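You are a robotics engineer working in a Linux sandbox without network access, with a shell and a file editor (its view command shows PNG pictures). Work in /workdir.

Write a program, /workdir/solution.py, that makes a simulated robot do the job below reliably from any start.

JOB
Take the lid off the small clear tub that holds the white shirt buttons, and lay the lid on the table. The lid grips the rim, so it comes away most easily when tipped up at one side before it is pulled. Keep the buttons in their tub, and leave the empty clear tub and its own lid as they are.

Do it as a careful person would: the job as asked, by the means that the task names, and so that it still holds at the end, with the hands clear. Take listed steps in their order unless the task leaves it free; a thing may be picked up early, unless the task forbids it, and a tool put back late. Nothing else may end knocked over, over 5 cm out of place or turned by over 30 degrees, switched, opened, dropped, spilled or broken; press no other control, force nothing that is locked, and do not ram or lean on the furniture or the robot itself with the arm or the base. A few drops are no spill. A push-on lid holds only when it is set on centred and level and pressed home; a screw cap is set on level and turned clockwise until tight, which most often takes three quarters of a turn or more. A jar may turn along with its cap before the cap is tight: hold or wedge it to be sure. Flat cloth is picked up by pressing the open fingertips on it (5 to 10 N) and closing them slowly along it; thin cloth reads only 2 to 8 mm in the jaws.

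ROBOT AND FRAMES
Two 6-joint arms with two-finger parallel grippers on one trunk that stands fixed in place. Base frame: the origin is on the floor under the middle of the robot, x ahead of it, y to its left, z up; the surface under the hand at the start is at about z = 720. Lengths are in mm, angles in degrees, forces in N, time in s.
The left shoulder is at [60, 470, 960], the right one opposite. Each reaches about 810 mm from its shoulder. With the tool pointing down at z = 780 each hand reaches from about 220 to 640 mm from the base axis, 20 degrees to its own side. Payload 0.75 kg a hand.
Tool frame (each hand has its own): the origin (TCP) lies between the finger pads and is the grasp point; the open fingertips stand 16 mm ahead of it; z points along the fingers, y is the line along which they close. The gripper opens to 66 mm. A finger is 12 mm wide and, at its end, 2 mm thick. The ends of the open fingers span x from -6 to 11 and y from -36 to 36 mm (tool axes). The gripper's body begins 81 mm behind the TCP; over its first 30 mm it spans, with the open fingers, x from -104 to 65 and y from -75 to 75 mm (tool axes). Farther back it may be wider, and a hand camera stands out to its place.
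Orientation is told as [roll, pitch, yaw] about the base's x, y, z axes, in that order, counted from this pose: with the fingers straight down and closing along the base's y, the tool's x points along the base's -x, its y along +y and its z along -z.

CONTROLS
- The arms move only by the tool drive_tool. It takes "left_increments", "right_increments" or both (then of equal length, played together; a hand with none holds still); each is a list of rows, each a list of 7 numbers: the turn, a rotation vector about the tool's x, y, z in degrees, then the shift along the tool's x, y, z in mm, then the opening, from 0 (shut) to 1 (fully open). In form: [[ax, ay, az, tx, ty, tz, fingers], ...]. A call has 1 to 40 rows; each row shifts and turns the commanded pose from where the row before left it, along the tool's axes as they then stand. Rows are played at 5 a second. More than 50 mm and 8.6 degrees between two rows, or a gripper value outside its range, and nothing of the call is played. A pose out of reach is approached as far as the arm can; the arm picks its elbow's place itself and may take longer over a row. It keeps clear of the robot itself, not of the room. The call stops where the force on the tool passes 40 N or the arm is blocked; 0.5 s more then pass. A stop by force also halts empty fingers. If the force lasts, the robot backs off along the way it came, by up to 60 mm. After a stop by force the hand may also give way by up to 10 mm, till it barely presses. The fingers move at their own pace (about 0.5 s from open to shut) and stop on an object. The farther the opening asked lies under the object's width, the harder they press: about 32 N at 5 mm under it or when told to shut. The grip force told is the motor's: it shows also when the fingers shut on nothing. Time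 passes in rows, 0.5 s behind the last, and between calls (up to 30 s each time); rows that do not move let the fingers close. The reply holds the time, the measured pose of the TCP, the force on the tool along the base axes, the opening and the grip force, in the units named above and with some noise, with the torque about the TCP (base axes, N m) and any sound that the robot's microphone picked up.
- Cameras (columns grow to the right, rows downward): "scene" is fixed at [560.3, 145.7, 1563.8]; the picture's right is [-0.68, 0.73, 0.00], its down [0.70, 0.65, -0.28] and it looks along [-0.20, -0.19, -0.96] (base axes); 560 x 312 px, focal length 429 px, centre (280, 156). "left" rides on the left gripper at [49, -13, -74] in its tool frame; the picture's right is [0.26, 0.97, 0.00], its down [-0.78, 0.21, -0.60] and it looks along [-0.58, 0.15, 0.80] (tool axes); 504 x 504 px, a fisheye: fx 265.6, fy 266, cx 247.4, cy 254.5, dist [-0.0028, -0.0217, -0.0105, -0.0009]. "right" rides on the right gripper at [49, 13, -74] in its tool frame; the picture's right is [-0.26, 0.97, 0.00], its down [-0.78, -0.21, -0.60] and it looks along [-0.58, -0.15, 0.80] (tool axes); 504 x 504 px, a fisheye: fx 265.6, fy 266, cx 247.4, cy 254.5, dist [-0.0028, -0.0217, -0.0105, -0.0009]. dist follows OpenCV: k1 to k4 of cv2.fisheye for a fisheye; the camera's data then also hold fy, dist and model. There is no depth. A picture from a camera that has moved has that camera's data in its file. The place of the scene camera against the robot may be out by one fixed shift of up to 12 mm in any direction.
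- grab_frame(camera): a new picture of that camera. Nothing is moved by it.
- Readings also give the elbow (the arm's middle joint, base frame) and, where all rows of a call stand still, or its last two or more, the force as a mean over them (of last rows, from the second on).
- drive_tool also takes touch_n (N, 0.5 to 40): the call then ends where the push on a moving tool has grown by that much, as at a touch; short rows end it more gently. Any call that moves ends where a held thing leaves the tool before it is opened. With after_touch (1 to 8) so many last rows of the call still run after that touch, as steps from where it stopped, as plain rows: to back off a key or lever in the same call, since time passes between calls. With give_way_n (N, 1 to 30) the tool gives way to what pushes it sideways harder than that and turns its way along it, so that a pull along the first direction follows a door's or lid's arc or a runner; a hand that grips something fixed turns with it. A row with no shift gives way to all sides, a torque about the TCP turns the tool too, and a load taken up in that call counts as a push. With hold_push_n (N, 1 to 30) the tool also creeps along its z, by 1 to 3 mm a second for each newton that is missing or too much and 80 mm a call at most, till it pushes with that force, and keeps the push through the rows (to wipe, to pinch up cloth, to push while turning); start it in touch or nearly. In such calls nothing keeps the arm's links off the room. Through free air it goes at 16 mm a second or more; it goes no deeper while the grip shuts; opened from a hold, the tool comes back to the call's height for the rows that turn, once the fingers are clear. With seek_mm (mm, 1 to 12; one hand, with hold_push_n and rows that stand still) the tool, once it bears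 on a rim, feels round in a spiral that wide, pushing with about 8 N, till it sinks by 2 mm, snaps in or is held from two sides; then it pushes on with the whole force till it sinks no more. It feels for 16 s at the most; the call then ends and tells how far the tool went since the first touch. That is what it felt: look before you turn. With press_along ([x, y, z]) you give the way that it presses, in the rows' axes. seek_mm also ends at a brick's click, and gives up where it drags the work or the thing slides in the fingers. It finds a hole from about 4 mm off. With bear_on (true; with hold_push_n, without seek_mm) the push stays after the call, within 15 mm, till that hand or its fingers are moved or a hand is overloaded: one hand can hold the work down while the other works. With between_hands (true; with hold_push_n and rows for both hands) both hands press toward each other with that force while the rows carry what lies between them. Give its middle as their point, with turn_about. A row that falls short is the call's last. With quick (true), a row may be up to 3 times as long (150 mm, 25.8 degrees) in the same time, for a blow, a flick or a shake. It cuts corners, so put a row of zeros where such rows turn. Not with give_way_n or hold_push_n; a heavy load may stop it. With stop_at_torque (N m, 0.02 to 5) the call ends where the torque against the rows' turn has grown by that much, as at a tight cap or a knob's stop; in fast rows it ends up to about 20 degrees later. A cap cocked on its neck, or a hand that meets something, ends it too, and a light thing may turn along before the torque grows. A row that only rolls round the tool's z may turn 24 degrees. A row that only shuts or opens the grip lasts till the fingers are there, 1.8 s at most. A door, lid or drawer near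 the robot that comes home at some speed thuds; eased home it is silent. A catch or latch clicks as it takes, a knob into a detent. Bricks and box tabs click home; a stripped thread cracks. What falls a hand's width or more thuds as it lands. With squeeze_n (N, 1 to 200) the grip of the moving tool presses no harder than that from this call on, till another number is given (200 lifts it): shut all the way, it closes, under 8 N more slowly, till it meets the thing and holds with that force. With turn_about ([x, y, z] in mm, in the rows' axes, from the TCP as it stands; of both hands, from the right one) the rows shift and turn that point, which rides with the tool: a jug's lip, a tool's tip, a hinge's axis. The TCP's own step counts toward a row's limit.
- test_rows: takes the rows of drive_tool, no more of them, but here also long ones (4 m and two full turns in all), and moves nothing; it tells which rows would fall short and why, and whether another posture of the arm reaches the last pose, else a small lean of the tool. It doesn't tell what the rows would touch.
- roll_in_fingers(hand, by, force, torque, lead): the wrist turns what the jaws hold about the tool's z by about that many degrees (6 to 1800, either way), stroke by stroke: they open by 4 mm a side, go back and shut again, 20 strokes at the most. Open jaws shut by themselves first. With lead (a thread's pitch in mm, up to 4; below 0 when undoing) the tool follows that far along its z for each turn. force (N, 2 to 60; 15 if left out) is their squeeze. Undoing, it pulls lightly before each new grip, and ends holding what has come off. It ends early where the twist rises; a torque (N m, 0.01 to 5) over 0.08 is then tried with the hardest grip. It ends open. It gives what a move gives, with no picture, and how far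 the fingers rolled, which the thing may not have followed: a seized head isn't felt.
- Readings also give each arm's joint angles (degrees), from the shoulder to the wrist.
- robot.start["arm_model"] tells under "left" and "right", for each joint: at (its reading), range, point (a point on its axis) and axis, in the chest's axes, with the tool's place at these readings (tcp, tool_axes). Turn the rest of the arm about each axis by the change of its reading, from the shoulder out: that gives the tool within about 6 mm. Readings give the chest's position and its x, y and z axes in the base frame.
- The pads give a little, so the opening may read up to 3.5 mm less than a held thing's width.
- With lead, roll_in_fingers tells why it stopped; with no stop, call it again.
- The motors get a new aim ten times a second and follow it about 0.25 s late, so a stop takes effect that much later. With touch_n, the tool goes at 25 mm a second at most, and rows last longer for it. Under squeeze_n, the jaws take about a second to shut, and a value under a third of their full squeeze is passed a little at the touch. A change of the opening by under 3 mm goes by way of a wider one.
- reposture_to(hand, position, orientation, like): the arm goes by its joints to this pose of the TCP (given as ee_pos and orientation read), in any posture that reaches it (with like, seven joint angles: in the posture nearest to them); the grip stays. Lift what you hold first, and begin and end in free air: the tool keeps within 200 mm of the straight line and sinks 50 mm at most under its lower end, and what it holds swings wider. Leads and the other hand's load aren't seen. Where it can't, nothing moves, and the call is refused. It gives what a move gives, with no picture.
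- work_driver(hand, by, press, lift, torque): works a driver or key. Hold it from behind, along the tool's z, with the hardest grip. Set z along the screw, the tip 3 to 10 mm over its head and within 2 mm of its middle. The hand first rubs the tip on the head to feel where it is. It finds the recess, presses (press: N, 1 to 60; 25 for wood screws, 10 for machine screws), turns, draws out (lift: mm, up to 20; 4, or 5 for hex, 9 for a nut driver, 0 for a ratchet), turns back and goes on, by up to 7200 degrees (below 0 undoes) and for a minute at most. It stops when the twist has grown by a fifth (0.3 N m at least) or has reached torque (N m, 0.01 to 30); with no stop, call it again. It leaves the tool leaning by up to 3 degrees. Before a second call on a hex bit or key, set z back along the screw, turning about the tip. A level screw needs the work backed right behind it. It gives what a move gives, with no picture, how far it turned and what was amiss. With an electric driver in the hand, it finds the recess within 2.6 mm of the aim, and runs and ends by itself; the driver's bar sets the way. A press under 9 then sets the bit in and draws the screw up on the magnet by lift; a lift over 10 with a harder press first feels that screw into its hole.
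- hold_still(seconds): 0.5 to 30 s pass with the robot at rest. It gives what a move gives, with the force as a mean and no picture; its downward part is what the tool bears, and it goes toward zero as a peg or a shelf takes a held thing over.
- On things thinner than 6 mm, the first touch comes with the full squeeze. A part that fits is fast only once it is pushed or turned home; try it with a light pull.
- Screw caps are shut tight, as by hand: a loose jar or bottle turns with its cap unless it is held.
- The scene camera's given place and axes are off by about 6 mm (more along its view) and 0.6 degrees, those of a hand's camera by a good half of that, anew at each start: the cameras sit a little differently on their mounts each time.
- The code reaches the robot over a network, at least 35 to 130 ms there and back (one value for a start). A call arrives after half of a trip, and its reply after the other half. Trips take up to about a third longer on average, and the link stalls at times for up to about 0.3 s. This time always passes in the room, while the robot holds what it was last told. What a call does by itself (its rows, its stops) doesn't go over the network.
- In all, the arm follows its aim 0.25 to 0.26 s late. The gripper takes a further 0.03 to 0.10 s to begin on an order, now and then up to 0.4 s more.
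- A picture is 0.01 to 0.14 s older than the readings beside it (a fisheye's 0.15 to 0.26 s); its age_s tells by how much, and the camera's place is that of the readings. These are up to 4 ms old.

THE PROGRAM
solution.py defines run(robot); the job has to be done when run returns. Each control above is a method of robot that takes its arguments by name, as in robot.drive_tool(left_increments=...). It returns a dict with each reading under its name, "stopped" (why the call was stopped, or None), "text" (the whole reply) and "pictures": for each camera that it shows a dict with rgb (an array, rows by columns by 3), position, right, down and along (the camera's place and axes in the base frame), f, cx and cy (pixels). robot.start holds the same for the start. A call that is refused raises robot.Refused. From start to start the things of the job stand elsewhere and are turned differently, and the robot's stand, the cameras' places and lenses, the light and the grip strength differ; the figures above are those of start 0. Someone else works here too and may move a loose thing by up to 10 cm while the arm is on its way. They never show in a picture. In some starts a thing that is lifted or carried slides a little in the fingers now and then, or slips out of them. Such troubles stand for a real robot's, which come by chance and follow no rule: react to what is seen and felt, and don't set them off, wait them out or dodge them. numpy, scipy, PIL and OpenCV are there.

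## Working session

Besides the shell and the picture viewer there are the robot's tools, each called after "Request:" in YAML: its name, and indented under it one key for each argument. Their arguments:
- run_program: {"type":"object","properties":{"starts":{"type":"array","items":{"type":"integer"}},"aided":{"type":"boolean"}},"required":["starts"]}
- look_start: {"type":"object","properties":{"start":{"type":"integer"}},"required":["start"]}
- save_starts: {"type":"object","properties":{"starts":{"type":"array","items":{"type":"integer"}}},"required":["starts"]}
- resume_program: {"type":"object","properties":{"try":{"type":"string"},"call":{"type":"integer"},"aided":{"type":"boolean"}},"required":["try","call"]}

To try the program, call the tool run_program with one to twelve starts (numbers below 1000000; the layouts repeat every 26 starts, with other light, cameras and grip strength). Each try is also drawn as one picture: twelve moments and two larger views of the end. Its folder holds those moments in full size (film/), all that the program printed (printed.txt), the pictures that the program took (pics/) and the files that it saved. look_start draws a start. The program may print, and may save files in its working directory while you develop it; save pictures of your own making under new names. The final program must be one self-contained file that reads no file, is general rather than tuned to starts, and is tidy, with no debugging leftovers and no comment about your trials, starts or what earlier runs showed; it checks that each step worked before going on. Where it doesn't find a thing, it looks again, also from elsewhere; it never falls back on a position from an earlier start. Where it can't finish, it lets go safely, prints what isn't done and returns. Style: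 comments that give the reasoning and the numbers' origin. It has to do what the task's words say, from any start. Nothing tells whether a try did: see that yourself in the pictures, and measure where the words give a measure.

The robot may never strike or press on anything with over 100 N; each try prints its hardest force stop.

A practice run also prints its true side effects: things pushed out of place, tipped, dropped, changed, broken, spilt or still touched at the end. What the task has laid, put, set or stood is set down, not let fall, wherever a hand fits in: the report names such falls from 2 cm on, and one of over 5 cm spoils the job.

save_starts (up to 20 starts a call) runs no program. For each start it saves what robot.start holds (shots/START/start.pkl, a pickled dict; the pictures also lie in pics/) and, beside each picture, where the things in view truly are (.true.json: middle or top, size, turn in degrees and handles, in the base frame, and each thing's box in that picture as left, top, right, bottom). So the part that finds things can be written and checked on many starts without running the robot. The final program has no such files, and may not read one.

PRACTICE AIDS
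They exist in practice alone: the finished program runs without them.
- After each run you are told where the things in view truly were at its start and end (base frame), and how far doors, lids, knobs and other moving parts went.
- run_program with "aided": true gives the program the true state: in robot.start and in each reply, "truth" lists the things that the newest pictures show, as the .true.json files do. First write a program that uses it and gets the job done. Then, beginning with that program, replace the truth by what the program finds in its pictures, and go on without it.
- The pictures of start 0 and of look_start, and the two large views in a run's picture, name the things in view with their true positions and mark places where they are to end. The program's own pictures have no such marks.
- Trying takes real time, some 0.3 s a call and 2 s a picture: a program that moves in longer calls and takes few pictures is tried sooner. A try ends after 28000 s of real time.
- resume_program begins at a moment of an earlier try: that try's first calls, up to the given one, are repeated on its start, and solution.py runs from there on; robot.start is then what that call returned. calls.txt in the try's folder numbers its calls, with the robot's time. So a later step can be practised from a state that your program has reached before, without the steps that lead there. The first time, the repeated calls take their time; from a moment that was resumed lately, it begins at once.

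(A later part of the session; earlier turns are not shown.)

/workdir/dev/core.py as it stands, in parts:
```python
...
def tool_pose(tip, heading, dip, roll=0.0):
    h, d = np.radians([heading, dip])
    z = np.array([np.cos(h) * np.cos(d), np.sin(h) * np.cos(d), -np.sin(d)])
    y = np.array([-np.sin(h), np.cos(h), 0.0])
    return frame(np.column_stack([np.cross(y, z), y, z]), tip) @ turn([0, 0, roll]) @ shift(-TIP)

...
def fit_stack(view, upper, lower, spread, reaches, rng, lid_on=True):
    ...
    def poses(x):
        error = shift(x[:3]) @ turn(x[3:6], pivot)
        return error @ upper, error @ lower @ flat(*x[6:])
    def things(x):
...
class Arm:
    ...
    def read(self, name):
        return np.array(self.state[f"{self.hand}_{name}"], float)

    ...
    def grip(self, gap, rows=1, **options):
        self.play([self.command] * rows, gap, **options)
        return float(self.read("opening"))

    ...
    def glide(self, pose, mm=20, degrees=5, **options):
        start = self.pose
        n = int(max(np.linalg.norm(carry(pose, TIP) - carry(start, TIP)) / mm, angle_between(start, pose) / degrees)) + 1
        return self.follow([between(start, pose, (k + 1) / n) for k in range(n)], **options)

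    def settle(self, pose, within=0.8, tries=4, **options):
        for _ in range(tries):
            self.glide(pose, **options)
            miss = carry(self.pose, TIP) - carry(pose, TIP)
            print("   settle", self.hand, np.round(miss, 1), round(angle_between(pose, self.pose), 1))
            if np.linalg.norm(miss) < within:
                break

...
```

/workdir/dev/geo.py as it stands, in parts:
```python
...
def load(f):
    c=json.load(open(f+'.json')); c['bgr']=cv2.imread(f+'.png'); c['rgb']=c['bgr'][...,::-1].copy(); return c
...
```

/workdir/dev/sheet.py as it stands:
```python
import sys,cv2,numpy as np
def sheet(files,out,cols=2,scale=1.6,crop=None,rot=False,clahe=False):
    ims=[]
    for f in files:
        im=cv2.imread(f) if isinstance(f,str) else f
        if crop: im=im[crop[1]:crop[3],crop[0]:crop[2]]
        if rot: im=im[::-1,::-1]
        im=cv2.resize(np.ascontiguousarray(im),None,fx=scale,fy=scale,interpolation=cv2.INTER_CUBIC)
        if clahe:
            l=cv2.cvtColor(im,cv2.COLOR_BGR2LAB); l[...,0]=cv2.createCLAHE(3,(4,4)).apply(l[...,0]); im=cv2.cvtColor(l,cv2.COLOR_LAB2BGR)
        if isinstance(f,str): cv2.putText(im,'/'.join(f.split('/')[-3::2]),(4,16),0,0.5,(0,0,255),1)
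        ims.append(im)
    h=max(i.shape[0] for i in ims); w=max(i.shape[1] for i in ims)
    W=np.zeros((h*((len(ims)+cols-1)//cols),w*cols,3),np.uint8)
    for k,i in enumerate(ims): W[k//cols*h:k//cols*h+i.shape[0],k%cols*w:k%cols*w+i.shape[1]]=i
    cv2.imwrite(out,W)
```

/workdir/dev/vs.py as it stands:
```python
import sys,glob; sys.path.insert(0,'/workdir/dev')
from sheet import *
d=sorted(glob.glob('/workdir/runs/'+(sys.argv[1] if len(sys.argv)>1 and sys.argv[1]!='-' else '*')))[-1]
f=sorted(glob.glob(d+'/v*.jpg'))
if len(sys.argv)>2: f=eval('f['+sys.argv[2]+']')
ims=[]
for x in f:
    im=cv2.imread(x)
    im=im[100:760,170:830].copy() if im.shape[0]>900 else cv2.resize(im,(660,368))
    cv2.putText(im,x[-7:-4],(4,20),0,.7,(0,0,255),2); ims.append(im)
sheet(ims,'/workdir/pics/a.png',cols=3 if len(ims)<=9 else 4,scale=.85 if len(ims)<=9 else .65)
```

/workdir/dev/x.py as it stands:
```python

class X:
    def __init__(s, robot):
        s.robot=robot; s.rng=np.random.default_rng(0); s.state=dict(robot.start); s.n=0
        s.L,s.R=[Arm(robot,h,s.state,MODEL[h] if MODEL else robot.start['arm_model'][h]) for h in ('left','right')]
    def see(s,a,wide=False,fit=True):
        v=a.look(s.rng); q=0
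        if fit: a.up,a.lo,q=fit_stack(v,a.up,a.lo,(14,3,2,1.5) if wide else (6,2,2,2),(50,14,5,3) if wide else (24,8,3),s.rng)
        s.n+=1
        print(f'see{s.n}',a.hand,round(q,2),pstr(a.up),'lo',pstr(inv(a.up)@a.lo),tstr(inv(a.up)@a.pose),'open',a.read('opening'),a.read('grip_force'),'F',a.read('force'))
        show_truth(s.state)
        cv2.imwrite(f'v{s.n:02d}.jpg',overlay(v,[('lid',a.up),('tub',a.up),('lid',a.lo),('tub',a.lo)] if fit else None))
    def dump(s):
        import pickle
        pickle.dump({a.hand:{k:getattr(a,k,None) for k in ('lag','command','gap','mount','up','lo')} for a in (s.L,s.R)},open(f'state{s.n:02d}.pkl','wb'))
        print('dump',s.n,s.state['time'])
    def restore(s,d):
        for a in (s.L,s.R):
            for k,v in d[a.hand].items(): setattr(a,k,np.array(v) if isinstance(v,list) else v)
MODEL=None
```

```bash
cd /workdir; grep -v 'T:' runs/006_start0/printed.txt | head -22; python3 dev/vs.py - 4:10
```

```text
mount left [-0.6  1.7  2.8] 0.77
see1 left 0.4 [564.5  82.8 750.8] [2.2 1.2 3.2] lo [ 30.6   1.1 -42. ] [ 0.   0.  89.8] tip [ -5.8 122.3  97.9] head -93.7 dip 53.7 open 66.1 0.0 F [-20.    6.7   1.6]
mount right [-1.7 -0.7  4.6] 0.53
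see2 right 0.34 [556.9  86.2 777.9] [ 2.3 -0.6 -0.4] lo [ 29.5   0.6 -42. ] [ 0.   0.  89.5] tip [ -96.1 -117.4  111.7] head 45.0 dip 22.7 open 66.1 0.0 F [2.9 3.8 5.9]
see3 left 0.43 [554.8  78.4 747.6] [3.2 3.3 1.9] lo [ 30.4   1.4 -42. ] [ 0.   0.  89.4] tip [ 6.8 90.3 26.7] head -87.4 dip 29.2 open 66.1 0.0 F [-16.9   2.4   6.5]
see4 right 0.33 [553.9  84.6 776.6] [ 3.2 -0.1 -0.4] lo [ 30.5   0.7 -42. ] [ 0.   0.  89.2] tip [-63.2 -77.6  56.2] head 44.8 dip 18.4 open 66.1 0.1 F [ -7.7 -11.7   7.6]
dump 4 13.9
   settle left [-0.6  1.6 -3.7] 0.4
   settle left [ 1.2 -1.2  1.6] 0.6
   settle left [-0.9  0.2  0. ] 0.3
   settle left [-0.2  0.3 -0.6] 0.4
see5 left 0.44 [554.8  79.5 748.4] [3.4 3.  3.1] lo [ 29.9  -0.5 -42. ] [ 0.   0.  89.4] tip [ 1.2 64.2  7.5] head -91.4 dip 30.1 open 66.1 0.1 F [-18.6   5.1   7.9]
   settle left [-0.8 -0.2 -0.8] 0.5
   settle left [-0.2 -0.3  0.1] 0.1
see6 left 0.43 [554.4  79.4 749.5] [3.3 3.  3.2] lo [ 30.8  -0.1 -42. ] [ 0.   0.  88.3] tip [ 0.3 54.7  8.2] head -90.2 dip 30.1 open 66.1 0.0 F [ 18.9  -4.9 -11.7]
dump 6 22.8
   settle left [ 1.9 -1.  -0. ] 0.3
   settle left [-0.6 -0.3 -0.6] 0.5
see7 left 0.36 [555.3  72.8 749.5] [3.2 2.6 6. ] lo [ 28.5   3.9 -42. ] [ 0.   0.  86.9] tip [ 1.2 47.3  8. ] head -93.0 dip 30.2 open 66.1 0.1 F [ 19.4  -7.6 -11.7]
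see8 left 0.39 [552.8  72.  749.3] [3.6 2.2 7.2] lo [ 31.4   3.7 -42. ] [ 0.   0.  86.5] tip [ 4.1 48.8  8.4] head -94.5 dip 30.0 open 0.0 24.8 F [ 15.4  -6.8 -10.6]
   settle right [-0.9 -0.3 -2. ] 0.6
   settle right [ 0.4  0.4 -1.8] 0.3
```

View /workdir/pics/a.png

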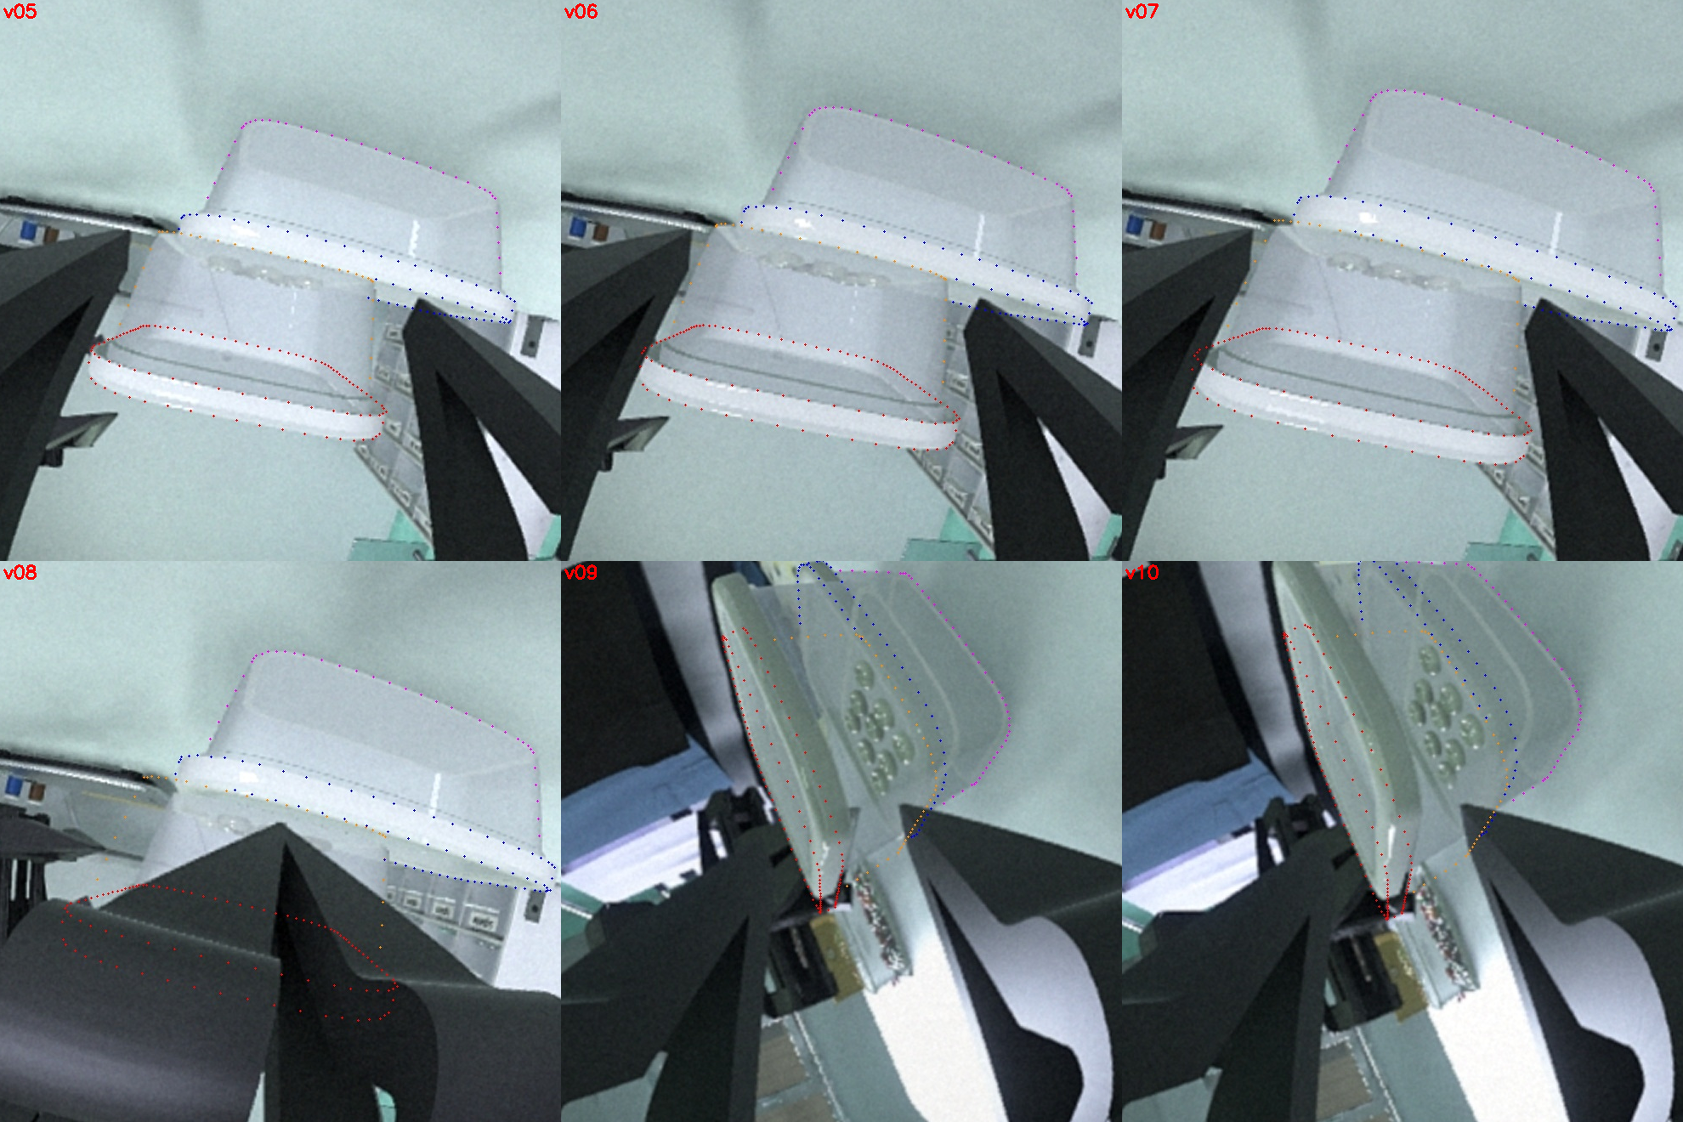

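```bash
cd /workdir; sed -i 's|return error @ upper, error @ lower @ flat(\*x\[6:\])|return error @ upper @ flat(*x[6:]), error @ lower|' dev/core.py
sed -i 's|(6,2,2,2),(50,14,5,3) if wide else (24,8,3)|(4,1.5,5,3),(50,14,5,3) if wide else (36,12,5,3)|' dev/x.py
cat > dev/mk.py <<'E'
import sys,pickle,numpy as np,glob
src=''.join(open(f'/workdir/dev/{n}.py').read() for n in ('core','dbg','x'))
if len(sys.argv)>2:
    d=glob.glob(f'/workdir/runs/{sys.argv[2]}*')[0]
    S=pickle.load(open(f'{d}/state{int(sys.argv[3]):02d}.pkl','rb'))
    S={h:{k:(v.tolist() if isinstance(v,np.ndarray) else v) for k,v in x.items()} for h,x in S.items()}
    src+=f"SAVED={S!r}\nMODEL={pickle.load(open('/workdir/shots/0/start.pkl','rb'))['arm_model']!r}\n"
    t=[l.split()[2] for l in open(d+'/printed.txt') if l.startswith(f'dump {int(sys.argv[3])} ')][0]
    print(d,[l.strip() for l in open(d+'/calls.txt') if abs(float(l.split()[1])-float(t))<.16])
open('/workdir/solution.py','w').write(src+open(f'/workdir/dev/{sys.argv[1]}.py').read())
E
cat > dev/e4.py <<'E'
def run(robot):
    x=X(robot); L,R=x.L,x.R; x.restore(SAVED)
    L.grip(36)
    for z,y0 in ((7,52),(15,53),(23,54.5),(38,59)):
        L.settle(L.up@tool_pose([0,y0+9,z],-90,30),mm=4,tries=3); x.see(L)
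        L.glide(L.up@tool_pose([0,y0-3,z],-90,30),mm=2); x.see(L)
E
python3 dev/mk.py e4 006 6
```

```text
/workdir/runs/006_start0 ['15 22.8 s drive_tool', '16 22.9 s grab_frame']
```

Request:
resume_program:
  try: "runs/006_start0"
  call: 16
  aided: true

```text
start 0: the program ran to its end; ended at 55 s after 23 calls; force stops 0; side effects: shirt button tub/cap is still touched; picture: runs/007_start0/film.png
truly, at the start (base frame, mm): shirt button tub middle [560.0, 79.0, 782.0], turned 0.0 degrees; white table top [570.0, 165.0, 720.0], turned -90.0 degrees; shirt button tub lid middle [560.0, 79.0, 801.0], turned 0.0 degrees; 12.5 mm flower button middle [506.0, 403.0, 730.0], turned 52.0 degrees; 15 mm domed button middle [486.0, 411.0, 727.0], turned -26.0 degrees; 15 mm domed button middle [499.0, 412.0, 729.0], turned 84.0 degrees; 12.5 mm button middle [508.0, 415.0, 730.0], turned -54.0 degrees; 15 mm button middle [498.0, 424.0, 730.0], turned 48.0 degrees; 10 mm button middle [486.0, 430.0, 728.0], turned -159.0 degrees; 15 mm flower button middle [515.0, 426.0, 730.0], turned 102.0 degrees; 12.5 mm flower button middle [486.0, 442.0, 728.0], turned -63.0 degrees; sorting tub lid middle [590.0, 80.0, 758.0], turned -90.0 degrees; 15 mm flower button middle [519.0, 437.0, 733.0], turned -81.0 degrees; 12.5 mm flower button middle [495.0, 440.0, 726.0], turned 36.0 degrees; mixed button tub middle [543.0, 433.0, 745.0], turned -93.0 degrees; 12.5 mm domed button middle [504.0, 446.0, 730.0], turned 135.0 degrees
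truly, at the end (base frame, mm): shirt button tub middle [559.0, 56.0, 782.0], turned 2.0 degrees; white table top [570.0, 165.0, 720.0], turned -90.0 degrees; 11 mm shirt button middle [560.0, 74.0, 766.0], turned 52.0 degrees; 11 mm shirt button middle [546.0, 74.0, 766.0], turned -3.0 degrees; shirt button tub lid middle [559.0, 56.0, 801.0], turned 2.0 degrees; 11 mm shirt button middle [575.0, 71.0, 766.0], turned 84.0 degrees; sorting tub lid middle [590.0, 80.0, 758.0], turned -90.0 degrees; 11 mm shirt button middle [546.0, 58.0, 766.0], turned -6.0 degrees; 11 mm shirt button middle [573.0, 56.0, 766.0], turned 43.0 degrees; 11 mm shirt button middle [560.0, 54.0, 766.0], turned 60.0 degrees; 11 mm shirt button middle [544.0, 39.0, 766.0], turned -2.0 degrees; sorting tub middle [590.0, 80.0, 740.0], turned -90.0 degrees; 11 mm shirt button middle [557.0, 40.0, 766.0], turned 76.0 degrees; 11 mm shirt button middle [572.0, 38.0, 766.0], turned 43.0 degrees; scale middle [383.0, -260.0, 729.0], turned -87.0 degrees; mixed button tub middle [543.0, 433.0, 745.0], turned -93.0 degrees
truly, parts that move: scale tare button slides from 0 (shut) to 2 (open) mm: -0 at the start, -0 to -0 on the way, -0 at the end
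90, 80, 740] y-90 t0 | sorting tub lid [590, 80, 758] y-90 t0
see2 left 0.46 [558.   75.3 749. ] [3.3 2.8 3.6] lo [ 27.4   3.3 -42. ] [ 0.   0.  88.5] tip [-2.6 53.3  7. ] head -91.4 dip 29.9 open 36.0 0.1 F [-18.4   6.3   8.2]
      T: tub [560, 75, 782] y0 t0 | tub lid [560, 75, 800] y0 t0 | sorting tub [590, 80, 740] y-90 t0 | sorting tub lid [590, 80, 758] y-90 t0
   settle left [ 2.4  0.9 -0.6] 0.4
   settle left [-2.1  0.5 -0.7] 0.5
   settle left [ 2.8 -1.7  4.7] 0.8
see3 left 0.42 [559.   74.7 750.3] [3.1 2.7 4.6] lo [ 25.6   3.1 -42. ] [ 0.   0.  87.6] tip [ 2.6 60.9 18.7] head -90.8 dip 30.0 open 36.0 0.0 F [ 1.7  0.9 -7.1]
      T: tub [560, 74, 782] y0 t0 | tub lid [560, 74, 801] y0 t0 | sorting tub [590, 80, 740] y-90 t0 | sorting tub lid [590, 80, 758] y-90 t0
see4 left 0.41 [561.5  72.2 748.5] [3.3 2.5 6.5] lo [ 24.1   4.8 -42. ] [ 0.   0.  86.6] tip [-1.5 52.9 14.4] head -92.0 dip 29.8 open 36.0 0.1 F [3.  0.4 4.5]
      T: tub [561, 69, 782] y2 t0 | tub lid [561, 69, 800] y2 t0 | sorting tub [590, 80, 740] y-90 t0 | sorting tub lid [590, 80, 758] y-90 t0
   settle left [ 1.1 -0.1  1.5] 0.3
   settle left [0.1 0.1 0.8] 0.3
see5 left 0.4 [554.5  69.1 749.7] [3.  3.  5.6] lo [ 29.2   8.8 -42. ] [ 0.   0.  86.4] tip [ 6.2 65.9 23.1] head -88.5 dip 30.1 open 36.0 0.0 F [ 20.5  -5.5 -10.7]
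      T: tub [561, 69, 782] y2 t0 | tub lid [561, 69, 801] y2 t0 | sorting tub [590, 80, 740] y-90 t0 | sorting tub lid [590, 80, 758] y-90 t0
see6 left 0.39 [553.2  62.9 750.2] [2.6 3.1 4.3] lo [ 30.8  16.6 -42. ] [ 0.   0.  87.7] tip [ 0.1 56.9 21.4] head -88.7 dip 30.8 open 36.0 0.0 F [-17.8   6.5   6.7]
      T: tub [561, 63, 782] y3 t0 | tub lid [561, 63, 800] y3 t0 | sorting tub [590, 80, 740] y-90 t0 | sorting tub lid [590, 80, 758] y-90 t0
   settle left [-0.9 -0.9  0.3] 0.3
   settle left [-1.1 -0.1  0.4] 0.4
   settle left [-0.1  1.6 -2.1] 0.5
see7 left 0.46 [552.7  62.6 748.8] [2.9 3.3 3.9] lo [ 32.1  17.8 -42. ] [ 0.   0.  87.6] tip [-0.2 70.  36.9] head -89.2 dip 30.2 open 36.0 0.0 F [-16.7   5.9   6.5]
      T: tub [561, 62, 782] y3 t0 | tub lid [561, 62, 801] y3 t0 | sorting tub [590, 80, 740] y-90 t0 | sorting tub lid [590, 80, 758] y-90 t0
see8 left 0.48 [552.7  56.  748.7] [3.1 2.8 4.5] lo [ 31.9  23.5 -42. ] [ 0.   0.  88.2] tip [ 0.6 63.1 37.6] head -91.0 dip 29.9 open 36.0 0.1 F [-18.3   7.7   6.4]
      T: tub [559, 56, 782] y2 t0 | tub lid [559, 56, 801] y2 t0 | sorting tub [590, 80, 740] y-90 t0 | sorting tub lid [590, 80, 758] y-90 t0
```

```bash
cd /workdir && ls && ls dev runs && cat dev/core.py
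```

```text
dev
pics
runs
shots
solution.py
start0
dev:
core.py
dbg.py
e1.py
e2.py
e3.py
e4.py
geo.py
kin.py
lib.py
mk.py
sheet.py
vs.py
x.py

runs:
002_start1
004_start0
005_start0
005_start2
005_start3
006_start0
007_start0
import cv2
import numpy as np
from scipy.ndimage import gaussian_filter1d
from scipy.spatial.transform import Rotation as Rot

LID = (43.0, 58.0, 20.4)
LID_LOW, LID_TOP = 34.9, 41.7
FOOT = (31.8, 46.8, 13.2)
SHOULDER = (37.4, 52.4, 14.8)
SHOULDER_Z = 32.0
TUB_HEIGHT = 42.0
TABLE_Z = 720.0
TIP = np.array([3.8, 0.0, 16.0])
FULL_OPENING = 66.0
FINGER_OUTLINE = np.array([[16.1, 48.7, -20], [9.0, 32.7, 16], [-1.35, 32.7, 16.2], [-20.2, 37.6, -40]])
TOOL_DOWN = np.diag([-1.0, 1.0, -1.0])


def unit(v):
    return v / np.maximum(np.linalg.norm(v, axis=-1, keepdims=True), 1e-9)

def frame(rot=None, at=(0, 0, 0)):
    T = np.eye(4)
    if rot is not None:
        T[:3, :3] = rot
    T[:3, 3] = at
    return T

def shift(x, y=None, z=None):
    return frame(at=x if y is None else (x, y, z))

def turn(rotvec, about=(0, 0, 0)):
    rot = Rot.from_rotvec(rotvec, degrees=True).as_matrix()
    return frame(rot, about - rot @ np.asarray(about, float))

def flat(x, y, yaw, z=0.0):
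    return shift(x, y, z) @ turn([0, 0, yaw])

def carry(T, points):
    return np.asarray(points, float) @ T[:3, :3].T + T[:3, 3]

inv = np.linalg.inv

def yaw_of(T):
    return np.degrees(np.arctan2(T[1, 0], T[0, 0]))

def angle_between(A, B):
    return np.degrees(Rot.from_matrix(A[:3, :3].T @ B[:3, :3]).magnitude())

def tool_pose(tip, heading, dip, roll=0.0):
    h, d = np.radians([heading, dip])
    z = np.array([np.cos(h) * np.cos(d), np.sin(h) * np.cos(d), -np.sin(d)])
    y = np.array([-np.sin(h), np.cos(h), 0.0])
    return frame(np.column_stack([np.cross(y, z), y, z]), tip) @ turn([0, 0, roll]) @ shift(-TIP)

def between(A, B, t):
    rotvec = Rot.from_matrix(A[:3, :3].T @ B[:3, :3]).as_rotvec()
    tip = (1 - t) * carry(A, TIP) + t * carry(B, TIP)
    return frame(A[:3, :3] @ Rot.from_rotvec(t * rotvec).as_matrix(), tip) @ shift(-TIP)


class View:
    def __init__(self, picture):
        self.lens = picture
        self.rgb = np.ascontiguousarray(picture["rgb"], dtype=np.float32)
        axes = np.column_stack([picture["right"], picture["down"], picture["along"]])
        self.pose = frame(Rot.from_matrix(axes).as_matrix(), picture["position"])
        self.usable = np.ones(self.rgb.shape[:2], np.float32)
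        if picture.get("model") == "fisheye":
            rows, cols = np.indices(self.usable.shape)
            self.usable[np.hypot(cols - picture["cx"], rows - picture["cy"]) > 262] = 0

    def pixels(self, points):
        lens = self.lens
        q = carry(inv(self.pose), points)
        if lens.get("model") == "fisheye":
            r = np.hypot(q[..., 0], q[..., 1]) + 1e-9
            angle = np.arctan2(r, q[..., 2])
            scale = angle * (1 + sum(k * angle ** (2 * i + 2) for i, k in enumerate(lens["dist"]))) / r
        else:
            scale = 1 / q[..., 2]
        return q[..., :2] * scale[..., None] * [lens["f"], lens.get("fy", lens["f"])] + [lens["cx"], lens["cy"]]


def sample(image, pixels):
    grid = pixels.reshape(len(pixels), -1, 2).astype(np.float32)
    return cv2.remap(image, grid, None, cv2.INTER_LINEAR).reshape(pixels.shape[:-1] + image.shape[2:])


def ring(shape, z, inset=0.0):
    a, b, r = shape
    points, normals = [], []
    centres = np.array([[1, 1], [-1, 1], [-1, -1], [1, -1], [1, 1]]) * [a - r, b - r]
    for k in range(4):
        for angle in np.radians(90 * k + np.linspace(0, 90, 5)):
            normals.append(np.array([np.cos(angle), np.sin(angle)]))
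            points.append(centres[k] + (r - inset) * normals[-1])
        first = points[-1]
        for t in np.linspace(0, 1, 8 if k % 2 else 5)[1:-1]:
            normals.append(normals[-1])
            points.append(first + t * (centres[k + 1] - centres[k]))
    return np.c_[points, np.full(len(points), z)], np.c_[normals, np.zeros(len(points))]

TOP_RING, OUTWARD = ring(LID, LID_TOP)
LOW_RING = ring(LID, LID_LOW)[0]
FOOT_RING = ring(FOOT, 0.0)[0]
SHOULDER_RING = ring(SHOULDER, SHOULDER_Z)[0]

def links(points):
    return np.stack([points, np.roll(points, -1, 0)], 1)

def facing(low, high, eye):
    low, high = links(low), links(high)
    normal = np.cross(low[:, 1] - low[:, 0], high.mean(1) - low.mean(1))
    return ((eye - low.mean(1)) * normal).sum(1) > 0

def lid_edges(eye):
    near = facing(LOW_RING, TOP_RING, eye)
    sides = near != np.roll(near, 1)
    above, below = eye[2] > LID_TOP, eye[2] < LID_LOW
    top, low = links(TOP_RING), links(LOW_RING)
    return [(top[near], 0.4 if above else 1.0), (low[near], 0.6 if below else 1.0),
            (top[~near & above], 1.0), (low[~near & below], 0.6),
            (np.stack([LOW_RING[sides], TOP_RING[sides]], 1), 1.5)]

def tub_edges(eye):
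    near = facing(FOOT_RING, SHOULDER_RING, eye)
    sides = near != np.roll(near, 1)
    low, rise = FOOT_RING[sides], (SHOULDER_RING - FOOT_RING)[sides] / 3
    walls = [(np.stack([low + k * rise, low + (k + 1) * rise], 1), 1.2) for k in range(3)]
    return [(links(FOOT_RING)[near], 0.8)] + walls

PARTS = {"lid": (lid_edges, np.vstack([TOP_RING, LOW_RING])),
         "tub": (tub_edges, np.vstack([FOOT_RING, SHOULDER_RING]))}

def visible_edges(view, things):
    """things: (kind, pose) from the top down"""
    segments, weights, owners, hulls = [], [], [], []
    for index, (kind, pose) in enumerate(things):
        edges, corners = PARTS[kind]
        for group, weight in edges(carry(inv(pose), view.pose[:3, 3])):
            for segment, middle in zip(group, view.pixels(carry(pose, group.mean(1)))):
                if all(cv2.pointPolygonTest(hull, tuple(middle), True) < -1 for hull in hulls):
                    segments.append(segment)
                    weights.append(weight)
                    owners.append(index)
        hulls.append(cv2.convexHull(view.pixels(carry(pose, corners)).astype(np.float32)))
    return np.array(segments), np.array(weights), np.array(owners)


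STEP_PX = 0.5

def edge_profiles(view, ends, reach):
    along = ends[:, 1] - ends[:, 0]
    normal = unit(along)[:, ::-1] * [-1, 1]
    offsets = np.arange(-reach, reach + 0.01, STEP_PX)
    grid = (ends[:, None, None, 0] + np.linspace(0, 1, 12)[:, None, None] * along[:, None, None]
            + offsets[:, None] * normal[:, None, None])
    colour = sample(view.rgb, grid).mean(1)
    slope = gaussian_filter1d(colour, 0.9 / STEP_PX, axis=1, order=1) / STEP_PX
    usable = sample(view.usable, grid).min(1) > 0.99
    return normal, slope, usable


def edge_evidence(slope, usable):
    size = np.linalg.norm(slope, axis=-1) / np.sqrt(3)
    peak = (size >= np.roll(size, 1, 1)) & (size > np.roll(size, -1, 1)) & usable
    return peak * size ** 2 / (size ** 2 + 1.3 ** 2)


def fit_edges(view, outline, x0, spread, reach, rng, evidence=edge_evidence):
    """outline(x) -> (function x -> pixel ends, weights)"""
    x = np.array(x0, float)
    place, weights = outline(x)
    ends = place(x)
    normal, slope, usable = edge_profiles(view, ends, reach + 4)
    weights = weights * np.clip(np.linalg.norm(ends[:, 1] - ends[:, 0], axis=1) / 8, 0, 1)
    marks = evidence(slope, usable)
    jac = np.array([((place(x + 0.01 * d) - ends).mean(1) * normal).sum(1) / 0.01 for d in np.diag(spread)])
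    rows, middle = np.arange(len(ends)), (marks.shape[1] - 1) / 2

    def table(blur):
        smooth = np.minimum(gaussian_filter1d(marks, blur / STEP_PX, axis=1) * blur / STEP_PX * 2.507, 1)
        return np.where(usable, smooth - smooth[usable].mean(), 0) if usable.any() else 0 * smooth

    def score(u, lookup):
        at = np.clip(middle + u @ jac / STEP_PX, 0, 2 * middle - 1e-6)
        k = at.astype(int)
        value = lookup[rows, k] * (k + 1 - at) + lookup[rows, k + 1] * (at - k)
        return value @ weights - 0.25 * ((u + x / spread) ** 2).sum(-1)

    stiffness = (jac * weights) @ jac.T / weights.sum()
    def jitter(px, n):
        cov = inv(stiffness / px ** 2 + np.eye(len(x)) * max(1, 4 / px))
        return rng.standard_normal((n, len(x))) @ np.linalg.cholesky(cov).T

    count = 6000 if reach > 10 else 800
    swarm = np.vstack([np.zeros(len(x)), jitter(reach / 4, 3 * count)])
    for px in np.geomspace(max(reach / 10, 0.6), 0.08, 16):
        best = swarm[np.argsort(-score(swarm, table(np.clip(1.5 * px, 1.0, 2.5))))[:count // 40]]
        swarm = np.vstack([best, np.repeat(best, 40, 0) + jitter(px, count)])
    lookup = table(1.0)
    values = score(swarm, lookup)
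    seen = weights @ usable[:, int(middle)]
    return x + spread * swarm[values.argmax()], values.max() / max(seen, 0.5 * weights.sum())


def finger_edges(opening):
    outline = FINGER_OUTLINE - [0, (FULL_OPENING - opening) / 2, 0]
    segments = []
    for finger in (outline, (outline * [1, -1, 1])[::-1]):
        for a, b in zip(finger, finger[1:]):
            points = a + np.linspace(0.12, 0.88, 4)[:, None] * (b - a)
            segments.append(links(points)[:-1])
    return np.vstack(segments)


def finger_evidence(slope, usable):
    return edge_evidence(np.maximum(slope, 0) / 5, usable)


def fit_mount(view, tool, opening, rng):
    segments = finger_edges(opening)
    def outline(_):
        return (lambda x: view.pixels(carry(tool, segments - x))), np.full(len(segments), 3.0)
    x = np.zeros(3)
    for reach in (40, 8, 3):
        x, quality = fit_edges(view, outline, x, np.full(3, 4.0), reach, rng, finger_evidence)
    return x, quality


def mask_fingers(view, tool, opening):
    outline = np.vstack([FINGER_OUTLINE, [[-25, 60, -55], [20, 62, -50]]]) - [0, (FULL_OPENING - opening) / 2, 0]
    for side in (1, -1):
        ends = links(outline * [1, side, 1])
        points = ends[:, :1] + np.linspace(0, 1, 8)[:, None] * (ends[:, 1:] - ends[:, :1])
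        polygon = np.round(view.pixels(carry(tool, points.reshape(-1, 3)))).astype(np.int32)
        cv2.fillPoly(view.usable, [polygon], 0)
        cv2.polylines(view.usable, [polygon], True, 0, 7)


def fit_stack(view, upper, lower, spread, reaches, rng, lid_on=True):
    """spread: (shift mm, turn deg, slide mm, slide deg)"""
    pivot = upper[:3, 3]
    def poses(x):
        error = shift(x[:3]) @ turn(x[3:6], pivot)
        return error @ upper @ flat(*x[6:]), error @ lower
    def things(x):
        top, bottom = poses(x)
        return [("lid", top), ("tub", top), ("lid", bottom), ("tub", bottom)][0 if lid_on else 1:]
    def outline(x):
        segments, weights, owners = visible_edges(view, things(x))
        def place(x):
            T = np.array([pose for _, pose in things(x)])[owners]
            return view.pixels(segments @ T[:, :3, :3].transpose(0, 2, 1) + T[:, None, :3, 3])
        return place, weights
    spread = np.repeat(spread, [3, 3, 2, 1]).astype(float)
    x = np.zeros(9)
    for reach in reaches:
        x, quality = fit_edges(view, outline, x, spread, reach, rng)
    return (*poses(x), quality)


class Arm:
    LAG = np.array([[-0.15, -2.8, 0, -0.9, -0.15, -0.35, -0.25], [0.13, -0.2, 0, 0.2, 0.4, 0.45, 0.3]])

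    def __init__(self, robot, hand, state, model):
        self.robot, self.hand, self.state = robot, hand, state
        chest = np.array(state["chest position"])
        self.zero, self.limits = np.array(model["at"]), np.array(model["range"])
        self.points, self.axes = np.array(model["point"]) + chest, np.array(model["axis"])
        self.home = frame(Rot.from_matrix(np.array(model["tool_axes"]).T).as_matrix(), model["tcp"] + chest)
        self.joints = np.flatnonzero(np.linalg.norm(self.axes, axis=1) > 0.5)
        self.lag = self.LAG.copy()
        self.command = self.pose
        self.gap = FULL_OPENING
        self.mount = None

    def read(self, name):
        return np.array(self.state[f"{self.hand}_{name}"], float)

    @property
    def pose(self):
        return frame(Rot.from_euler("xyz", self.read("orientation"), degrees=True).as_matrix() @ TOOL_DOWN,
                     self.read("ee_pos"))

    @property
    def angles(self):
        return self.solve(self.pose, self.read("joint angles"))[0]

    def forward(self, q):
        T, lines = np.eye(4), []
        for j in self.joints:
            lines.append((carry(T, self.points[j]), T[:3, :3] @ self.axes[j]))
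            T = T @ turn(self.axes[j] * (q[j] - self.zero[j]), self.points[j])
        return T @ self.home, np.array(lines)

    def solve(self, pose, seed):
        q = np.array(seed, float)
        for _ in range(60):
            T, lines = self.forward(q)
            miss = np.r_[pose[:3, 3] - T[:3, 3], 200 * Rot.from_matrix(pose[:3, :3] @ T[:3, :3].T).as_rotvec()]
            if np.linalg.norm(miss) < 0.02:
                break
            jac = np.hstack([np.cross(lines[:, 1], T[:3, 3] - lines[:, 0]), 200 * lines[:, 1]])
            step = np.degrees(np.linalg.solve(jac @ jac.T + 25 * np.eye(6), jac @ miss))
            q[self.joints] += step * min(1, 15 / np.abs(step).max())
            q = np.clip(q, *self.limits.T)
        return q, np.linalg.norm(miss)

    def play(self, commands, gap=None, **options):
        self.gap = self.gap if gap is None else gap
        rows = []
        for command in commands:
            parts = int(max(np.linalg.norm(command[:3, 3] - self.command[:3, 3]) / 45, angle_between(command, self.command) / 8)) + 1
            start = self.command
            for k in range(parts):
                pose = between(start, command, (k + 1) / parts)
                step = inv(self.command) @ pose
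                rows.append([*Rot.from_matrix(step[:3, :3]).as_rotvec(degrees=True).tolist(), *step[:3, 3].tolist(), float(self.gap / FULL_OPENING)])
                self.command = pose
        for first in range(0, len(rows), 40):
            self.state.update(self.robot.drive_tool(**{f"{self.hand}_increments": rows[first:first + 40]}, **options))
            for line in self.state["text"].split("\n"):
                if not line.startswith(("left", "right", "chest", "time")): print("    >>", line)
            if self.state["stopped"]:
                print("STOPPED", self.state["stopped"])
                self.command = self.pose
                return False
        return True

    def grip(self, gap, rows=1, **options):
        self.play([self.command] * rows, gap, **options)
        return float(self.read("opening"))

    def follow(self, poses, learn=True, **options):
        q = self.angles
        lag = self.solve(self.command, q)[0] - q
        way = np.zeros(7, int)
        anchor = q.copy()
        commands = []
        for pose in poses:
            target, miss = self.solve(pose, q)
            if miss > 2: print("UNREACHABLE", miss)
            moved = np.abs(target - anchor) > 0.04
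            before = way
            way = np.where(moved, np.sign(target - anchor), way).astype(int)
            anchor = np.where(moved, target, anchor)
            lag = np.where(way == 0, lag, self.lag[(way > 0).astype(int), np.arange(7)])
            if not commands or way[1] != before[1]:
                commands.append(self.forward(q + lag)[0])
            q = target
            commands.append(self.forward(q + lag)[0])
        done = self.play(commands, **options)
        if learn and done:
            self.lag[(way > 0).astype(int), np.arange(7)] += 0.8 * np.clip(q - self.angles, -0.6, 0.6) * (way != 0)
        return done

    def glide(self, pose, mm=20, degrees=5, **options):
        start = self.pose
        n = int(max(np.linalg.norm(carry(pose, TIP) - carry(start, TIP)) / mm, angle_between(start, pose) / degrees)) + 1
        return self.follow([between(start, pose, (k + 1) / n) for k in range(n)], **options)

    def settle(self, pose, within=0.8, tries=4, **options):
        for _ in range(tries):
            self.glide(pose, **options)
            miss = carry(self.pose, TIP) - carry(pose, TIP)
            print("   settle", self.hand, np.round(miss, 1), round(angle_between(pose, self.pose), 1))
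            if np.linalg.norm(miss) < within:
                break

    def jump(self, pose, seed):
        q, miss = self.solve(pose, seed)
        self.state.update(self.robot.reposture_to(hand=self.hand, position=pose[:3, 3].tolist(), like=q.tolist(),
            orientation=Rot.from_matrix(pose[:3, :3] @ TOOL_DOWN).as_euler("xyz", degrees=True).tolist()))
        self.command = pose

    def look(self, rng):
        reply = self.robot.grab_frame(camera=self.hand)
        self.state["truth"] = reply.get("truth")
        view = View(reply["pictures"][self.hand])
        tool, opening = self.pose, float(self.read("opening"))
        if self.mount is None:
            self.mount, quality = fit_mount(view, tool, opening, rng)
            print("mount", self.hand, np.round(self.mount, 1), round(quality, 2))
        view.pose = shift(tool[:3, :3] @ self.mount) @ view.pose
        mask_fingers(view, tool, opening)
        return view
```

```bash
cd /workdir && cat dev/dbg.py dev/x.py dev/e3.py dev/e4.py dev/mk.py dev/vs.py
```

```text
np.set_printoptions(suppress=True, precision=1, linewidth=200)
def overlay(view, things, S=2, text=''):
    im = cv2.resize(view.rgb[..., ::-1].astype(np.uint8), None, fx=S, fy=S, interpolation=cv2.INTER_CUBIC)
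    if things:
        seg, w, own = visible_edges(view, things)
        for s, o in zip(seg, own):
            for p in view.pixels(carry(things[o][1], [s[0], s.mean(0)])):
                cv2.circle(im, tuple(np.round((p + .5) * S - .5).astype(int).tolist()), 1, [(0, 0, 255), (0, 140, 255), (255, 0, 0), (255, 0, 255)][o], -1)
    cv2.putText(im, text, (100 * S, 60 * S), 0, .6, (0, 0, 255), 2)
    return im
def pstr(T):
    return f"{np.round(T[:3, 3], 1)} {np.round(Rot.from_matrix(T[:3, :3]).as_euler('xyz', degrees=True), 1)}"
def tstr(T):
    z = T[:3, 2]
    return f"tip {np.round(carry(T, TIP), 1)} head {np.degrees(np.arctan2(z[1], z[0])):.1f} dip {-np.degrees(np.arcsin(z[2])):.1f}"
def show_truth(state):
    print('      T:', ' | '.join(f"{x['name'].replace('shirt button ', '')} {[int(v) for v in x['centre']]} y{x['yaw']:.0f} t{x['tilt']}" for x in sorted(state.get('truth') or [], key=lambda x: x['name']) if 'shirt button tub' in x['name'] or 'sorting' in x['name']))

class X:
    def __init__(s, robot):
        s.robot=robot; s.rng=np.random.default_rng(0); s.state=dict(robot.start); s.n=0
        s.L,s.R=[Arm(robot,h,s.state,MODEL[h] if MODEL else robot.start['arm_model'][h]) for h in ('left','right')]
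    def see(s,a,wide=False,fit=True):
        v=a.look(s.rng); q=0
        if fit: a.up,a.lo,q=fit_stack(v,a.up,a.lo,(14,3,2,1.5) if wide else (4,1.5,5,3),(50,14,5,3) if wide else (36,12,5,3),s.rng)
        s.n+=1
        print(f'see{s.n}',a.hand,round(q,2),pstr(a.up),'lo',pstr(inv(a.up)@a.lo),tstr(inv(a.up)@a.pose),'open',a.read('opening'),a.read('grip_force'),'F',a.read('force'))
        show_truth(s.state)
        cv2.imwrite(f'v{s.n:02d}.jpg',overlay(v,[('lid',a.up),('tub',a.up),('lid',a.lo),('tub',a.lo)] if fit else None))
    def dump(s):
        import pickle
        pickle.dump({a.hand:{k:getattr(a,k,None) for k in ('lag','command','gap','mount','up','lo')} for a in (s.L,s.R)},open(f'state{s.n:02d}.pkl','wb'))
        print('dump',s.n,s.state['time'])
    def restore(s,d):
        for a in (s.L,s.R):
            for k,v in d[a.hand].items(): setattr(a,k,np.array(v) if isinstance(v,list) else v)
MODEL=None
def run(robot):
    x=X(robot); L,R=x.L,x.R
    c=[t for t in robot.start['truth'] if t['name']=='shirt button tub'][0]['centre']
    for a in (L,R): a.up,a.lo=flat(c[0],c[1],0,762),flat(c[0]+30,c[1]+1,90,720)
    L.jump(L.up@tool_pose([0,120,100],-90,55),[25,55,0,61,40,55,-86]); x.see(L,True)
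    R.jump(R.up@tool_pose([-100,-115,125],45,20,-90),[48,54,0,84,6,-30,-94]); x.see(R,True)
    L.glide(L.up@tool_pose([0,85,25],-90,30)); x.see(L,True)
    R.glide(R.up@tool_pose([-65,-80,55],45,18,-90)); x.see(R); x.dump()
    L.settle(L.up@tool_pose([0,65,9],-90,30)); x.see(L)
    L.settle(L.up@tool_pose([0,55,9],-90,30),mm=4); x.see(L); x.dump()
    L.settle(L.up@tool_pose([0,41,9],-90,30),mm=3,tries=2); x.see(L)
    L.grip(0,3); x.see(L)
    R.grip(30)
    R.settle(R.up@tool_pose([-23-32*.707,-38-32*.707,38],45,18,-90)); x.see(R); x.dump()
    R.settle(R.up@tool_pose([-23-26*.707,-38-26*.707,38],45,18,-90),mm=3); x.see(R); x.dump()
    L.glide(shift(0,0,12)@L.pose,mm=3); x.see(L); x.see(R,fit=False)
def run(robot):
    x=X(robot); L,R=x.L,x.R; x.restore(SAVED)
    L.grip(36)
    for z,y0 in ((7,52),(15,53),(23,54.5),(38,59)):
        L.settle(L.up@tool_pose([0,y0+9,z],-90,30),mm=4,tries=3); x.see(L)
        L.glide(L.up@tool_pose([0,y0-3,z],-90,30),mm=2); x.see(L)
import sys,pickle,numpy as np,glob
src=''.join(open(f'/workdir/dev/{n}.py').read() for n in ('core','dbg','x'))
if len(sys.argv)>2:
    d=glob.glob(f'/workdir/runs/{sys.argv[2]}*')[0]
    S=pickle.load(open(f'{d}/state{int(sys.argv[3]):02d}.pkl','rb'))
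    S={h:{k:(v.tolist() if isinstance(v,np.ndarray) else v) for k,v in x.items()} for h,x in S.items()}
    src+=f"SAVED={S!r}\nMODEL={pickle.load(open('/workdir/shots/0/start.pkl','rb'))['arm_model']!r}\n"
    t=[l.split()[2] for l in open(d+'/printed.txt') if l.startswith(f'dump {int(sys.argv[3])} ')][0]
    print(d,[l.strip() for l in open(d+'/calls.txt') if abs(float(l.split()[1])-float(t))<.16])
open('/workdir/solution.py','w').write(src+open(f'/workdir/dev/{sys.argv[1]}.py').read())
import sys,glob; sys.path.insert(0,'/workdir/dev')
from sheet import *
d=sorted(glob.glob('/workdir/runs/'+(sys.argv[1] if len(sys.argv)>1 and sys.argv[1]!='-' else '*')))[-1]
f=sorted(glob.glob(d+'/v*.jpg'))
if len(sys.argv)>2: f=eval('f['+sys.argv[2]+']')
ims=[]
for x in f:
    im=cv2.imread(x)
    im=im[100:760,170:830].copy() if im.shape[0]>900 else cv2.resize(im,(660,368))
    cv2.putText(im,x[-7:-4],(4,20),0,.7,(0,0,255),2); ims.append(im)
sheet(ims,'/workdir/pics/a.png',cols=3 if len(ims)<=9 else 4,scale=.85 if len(ims)<=9 else .65)
```

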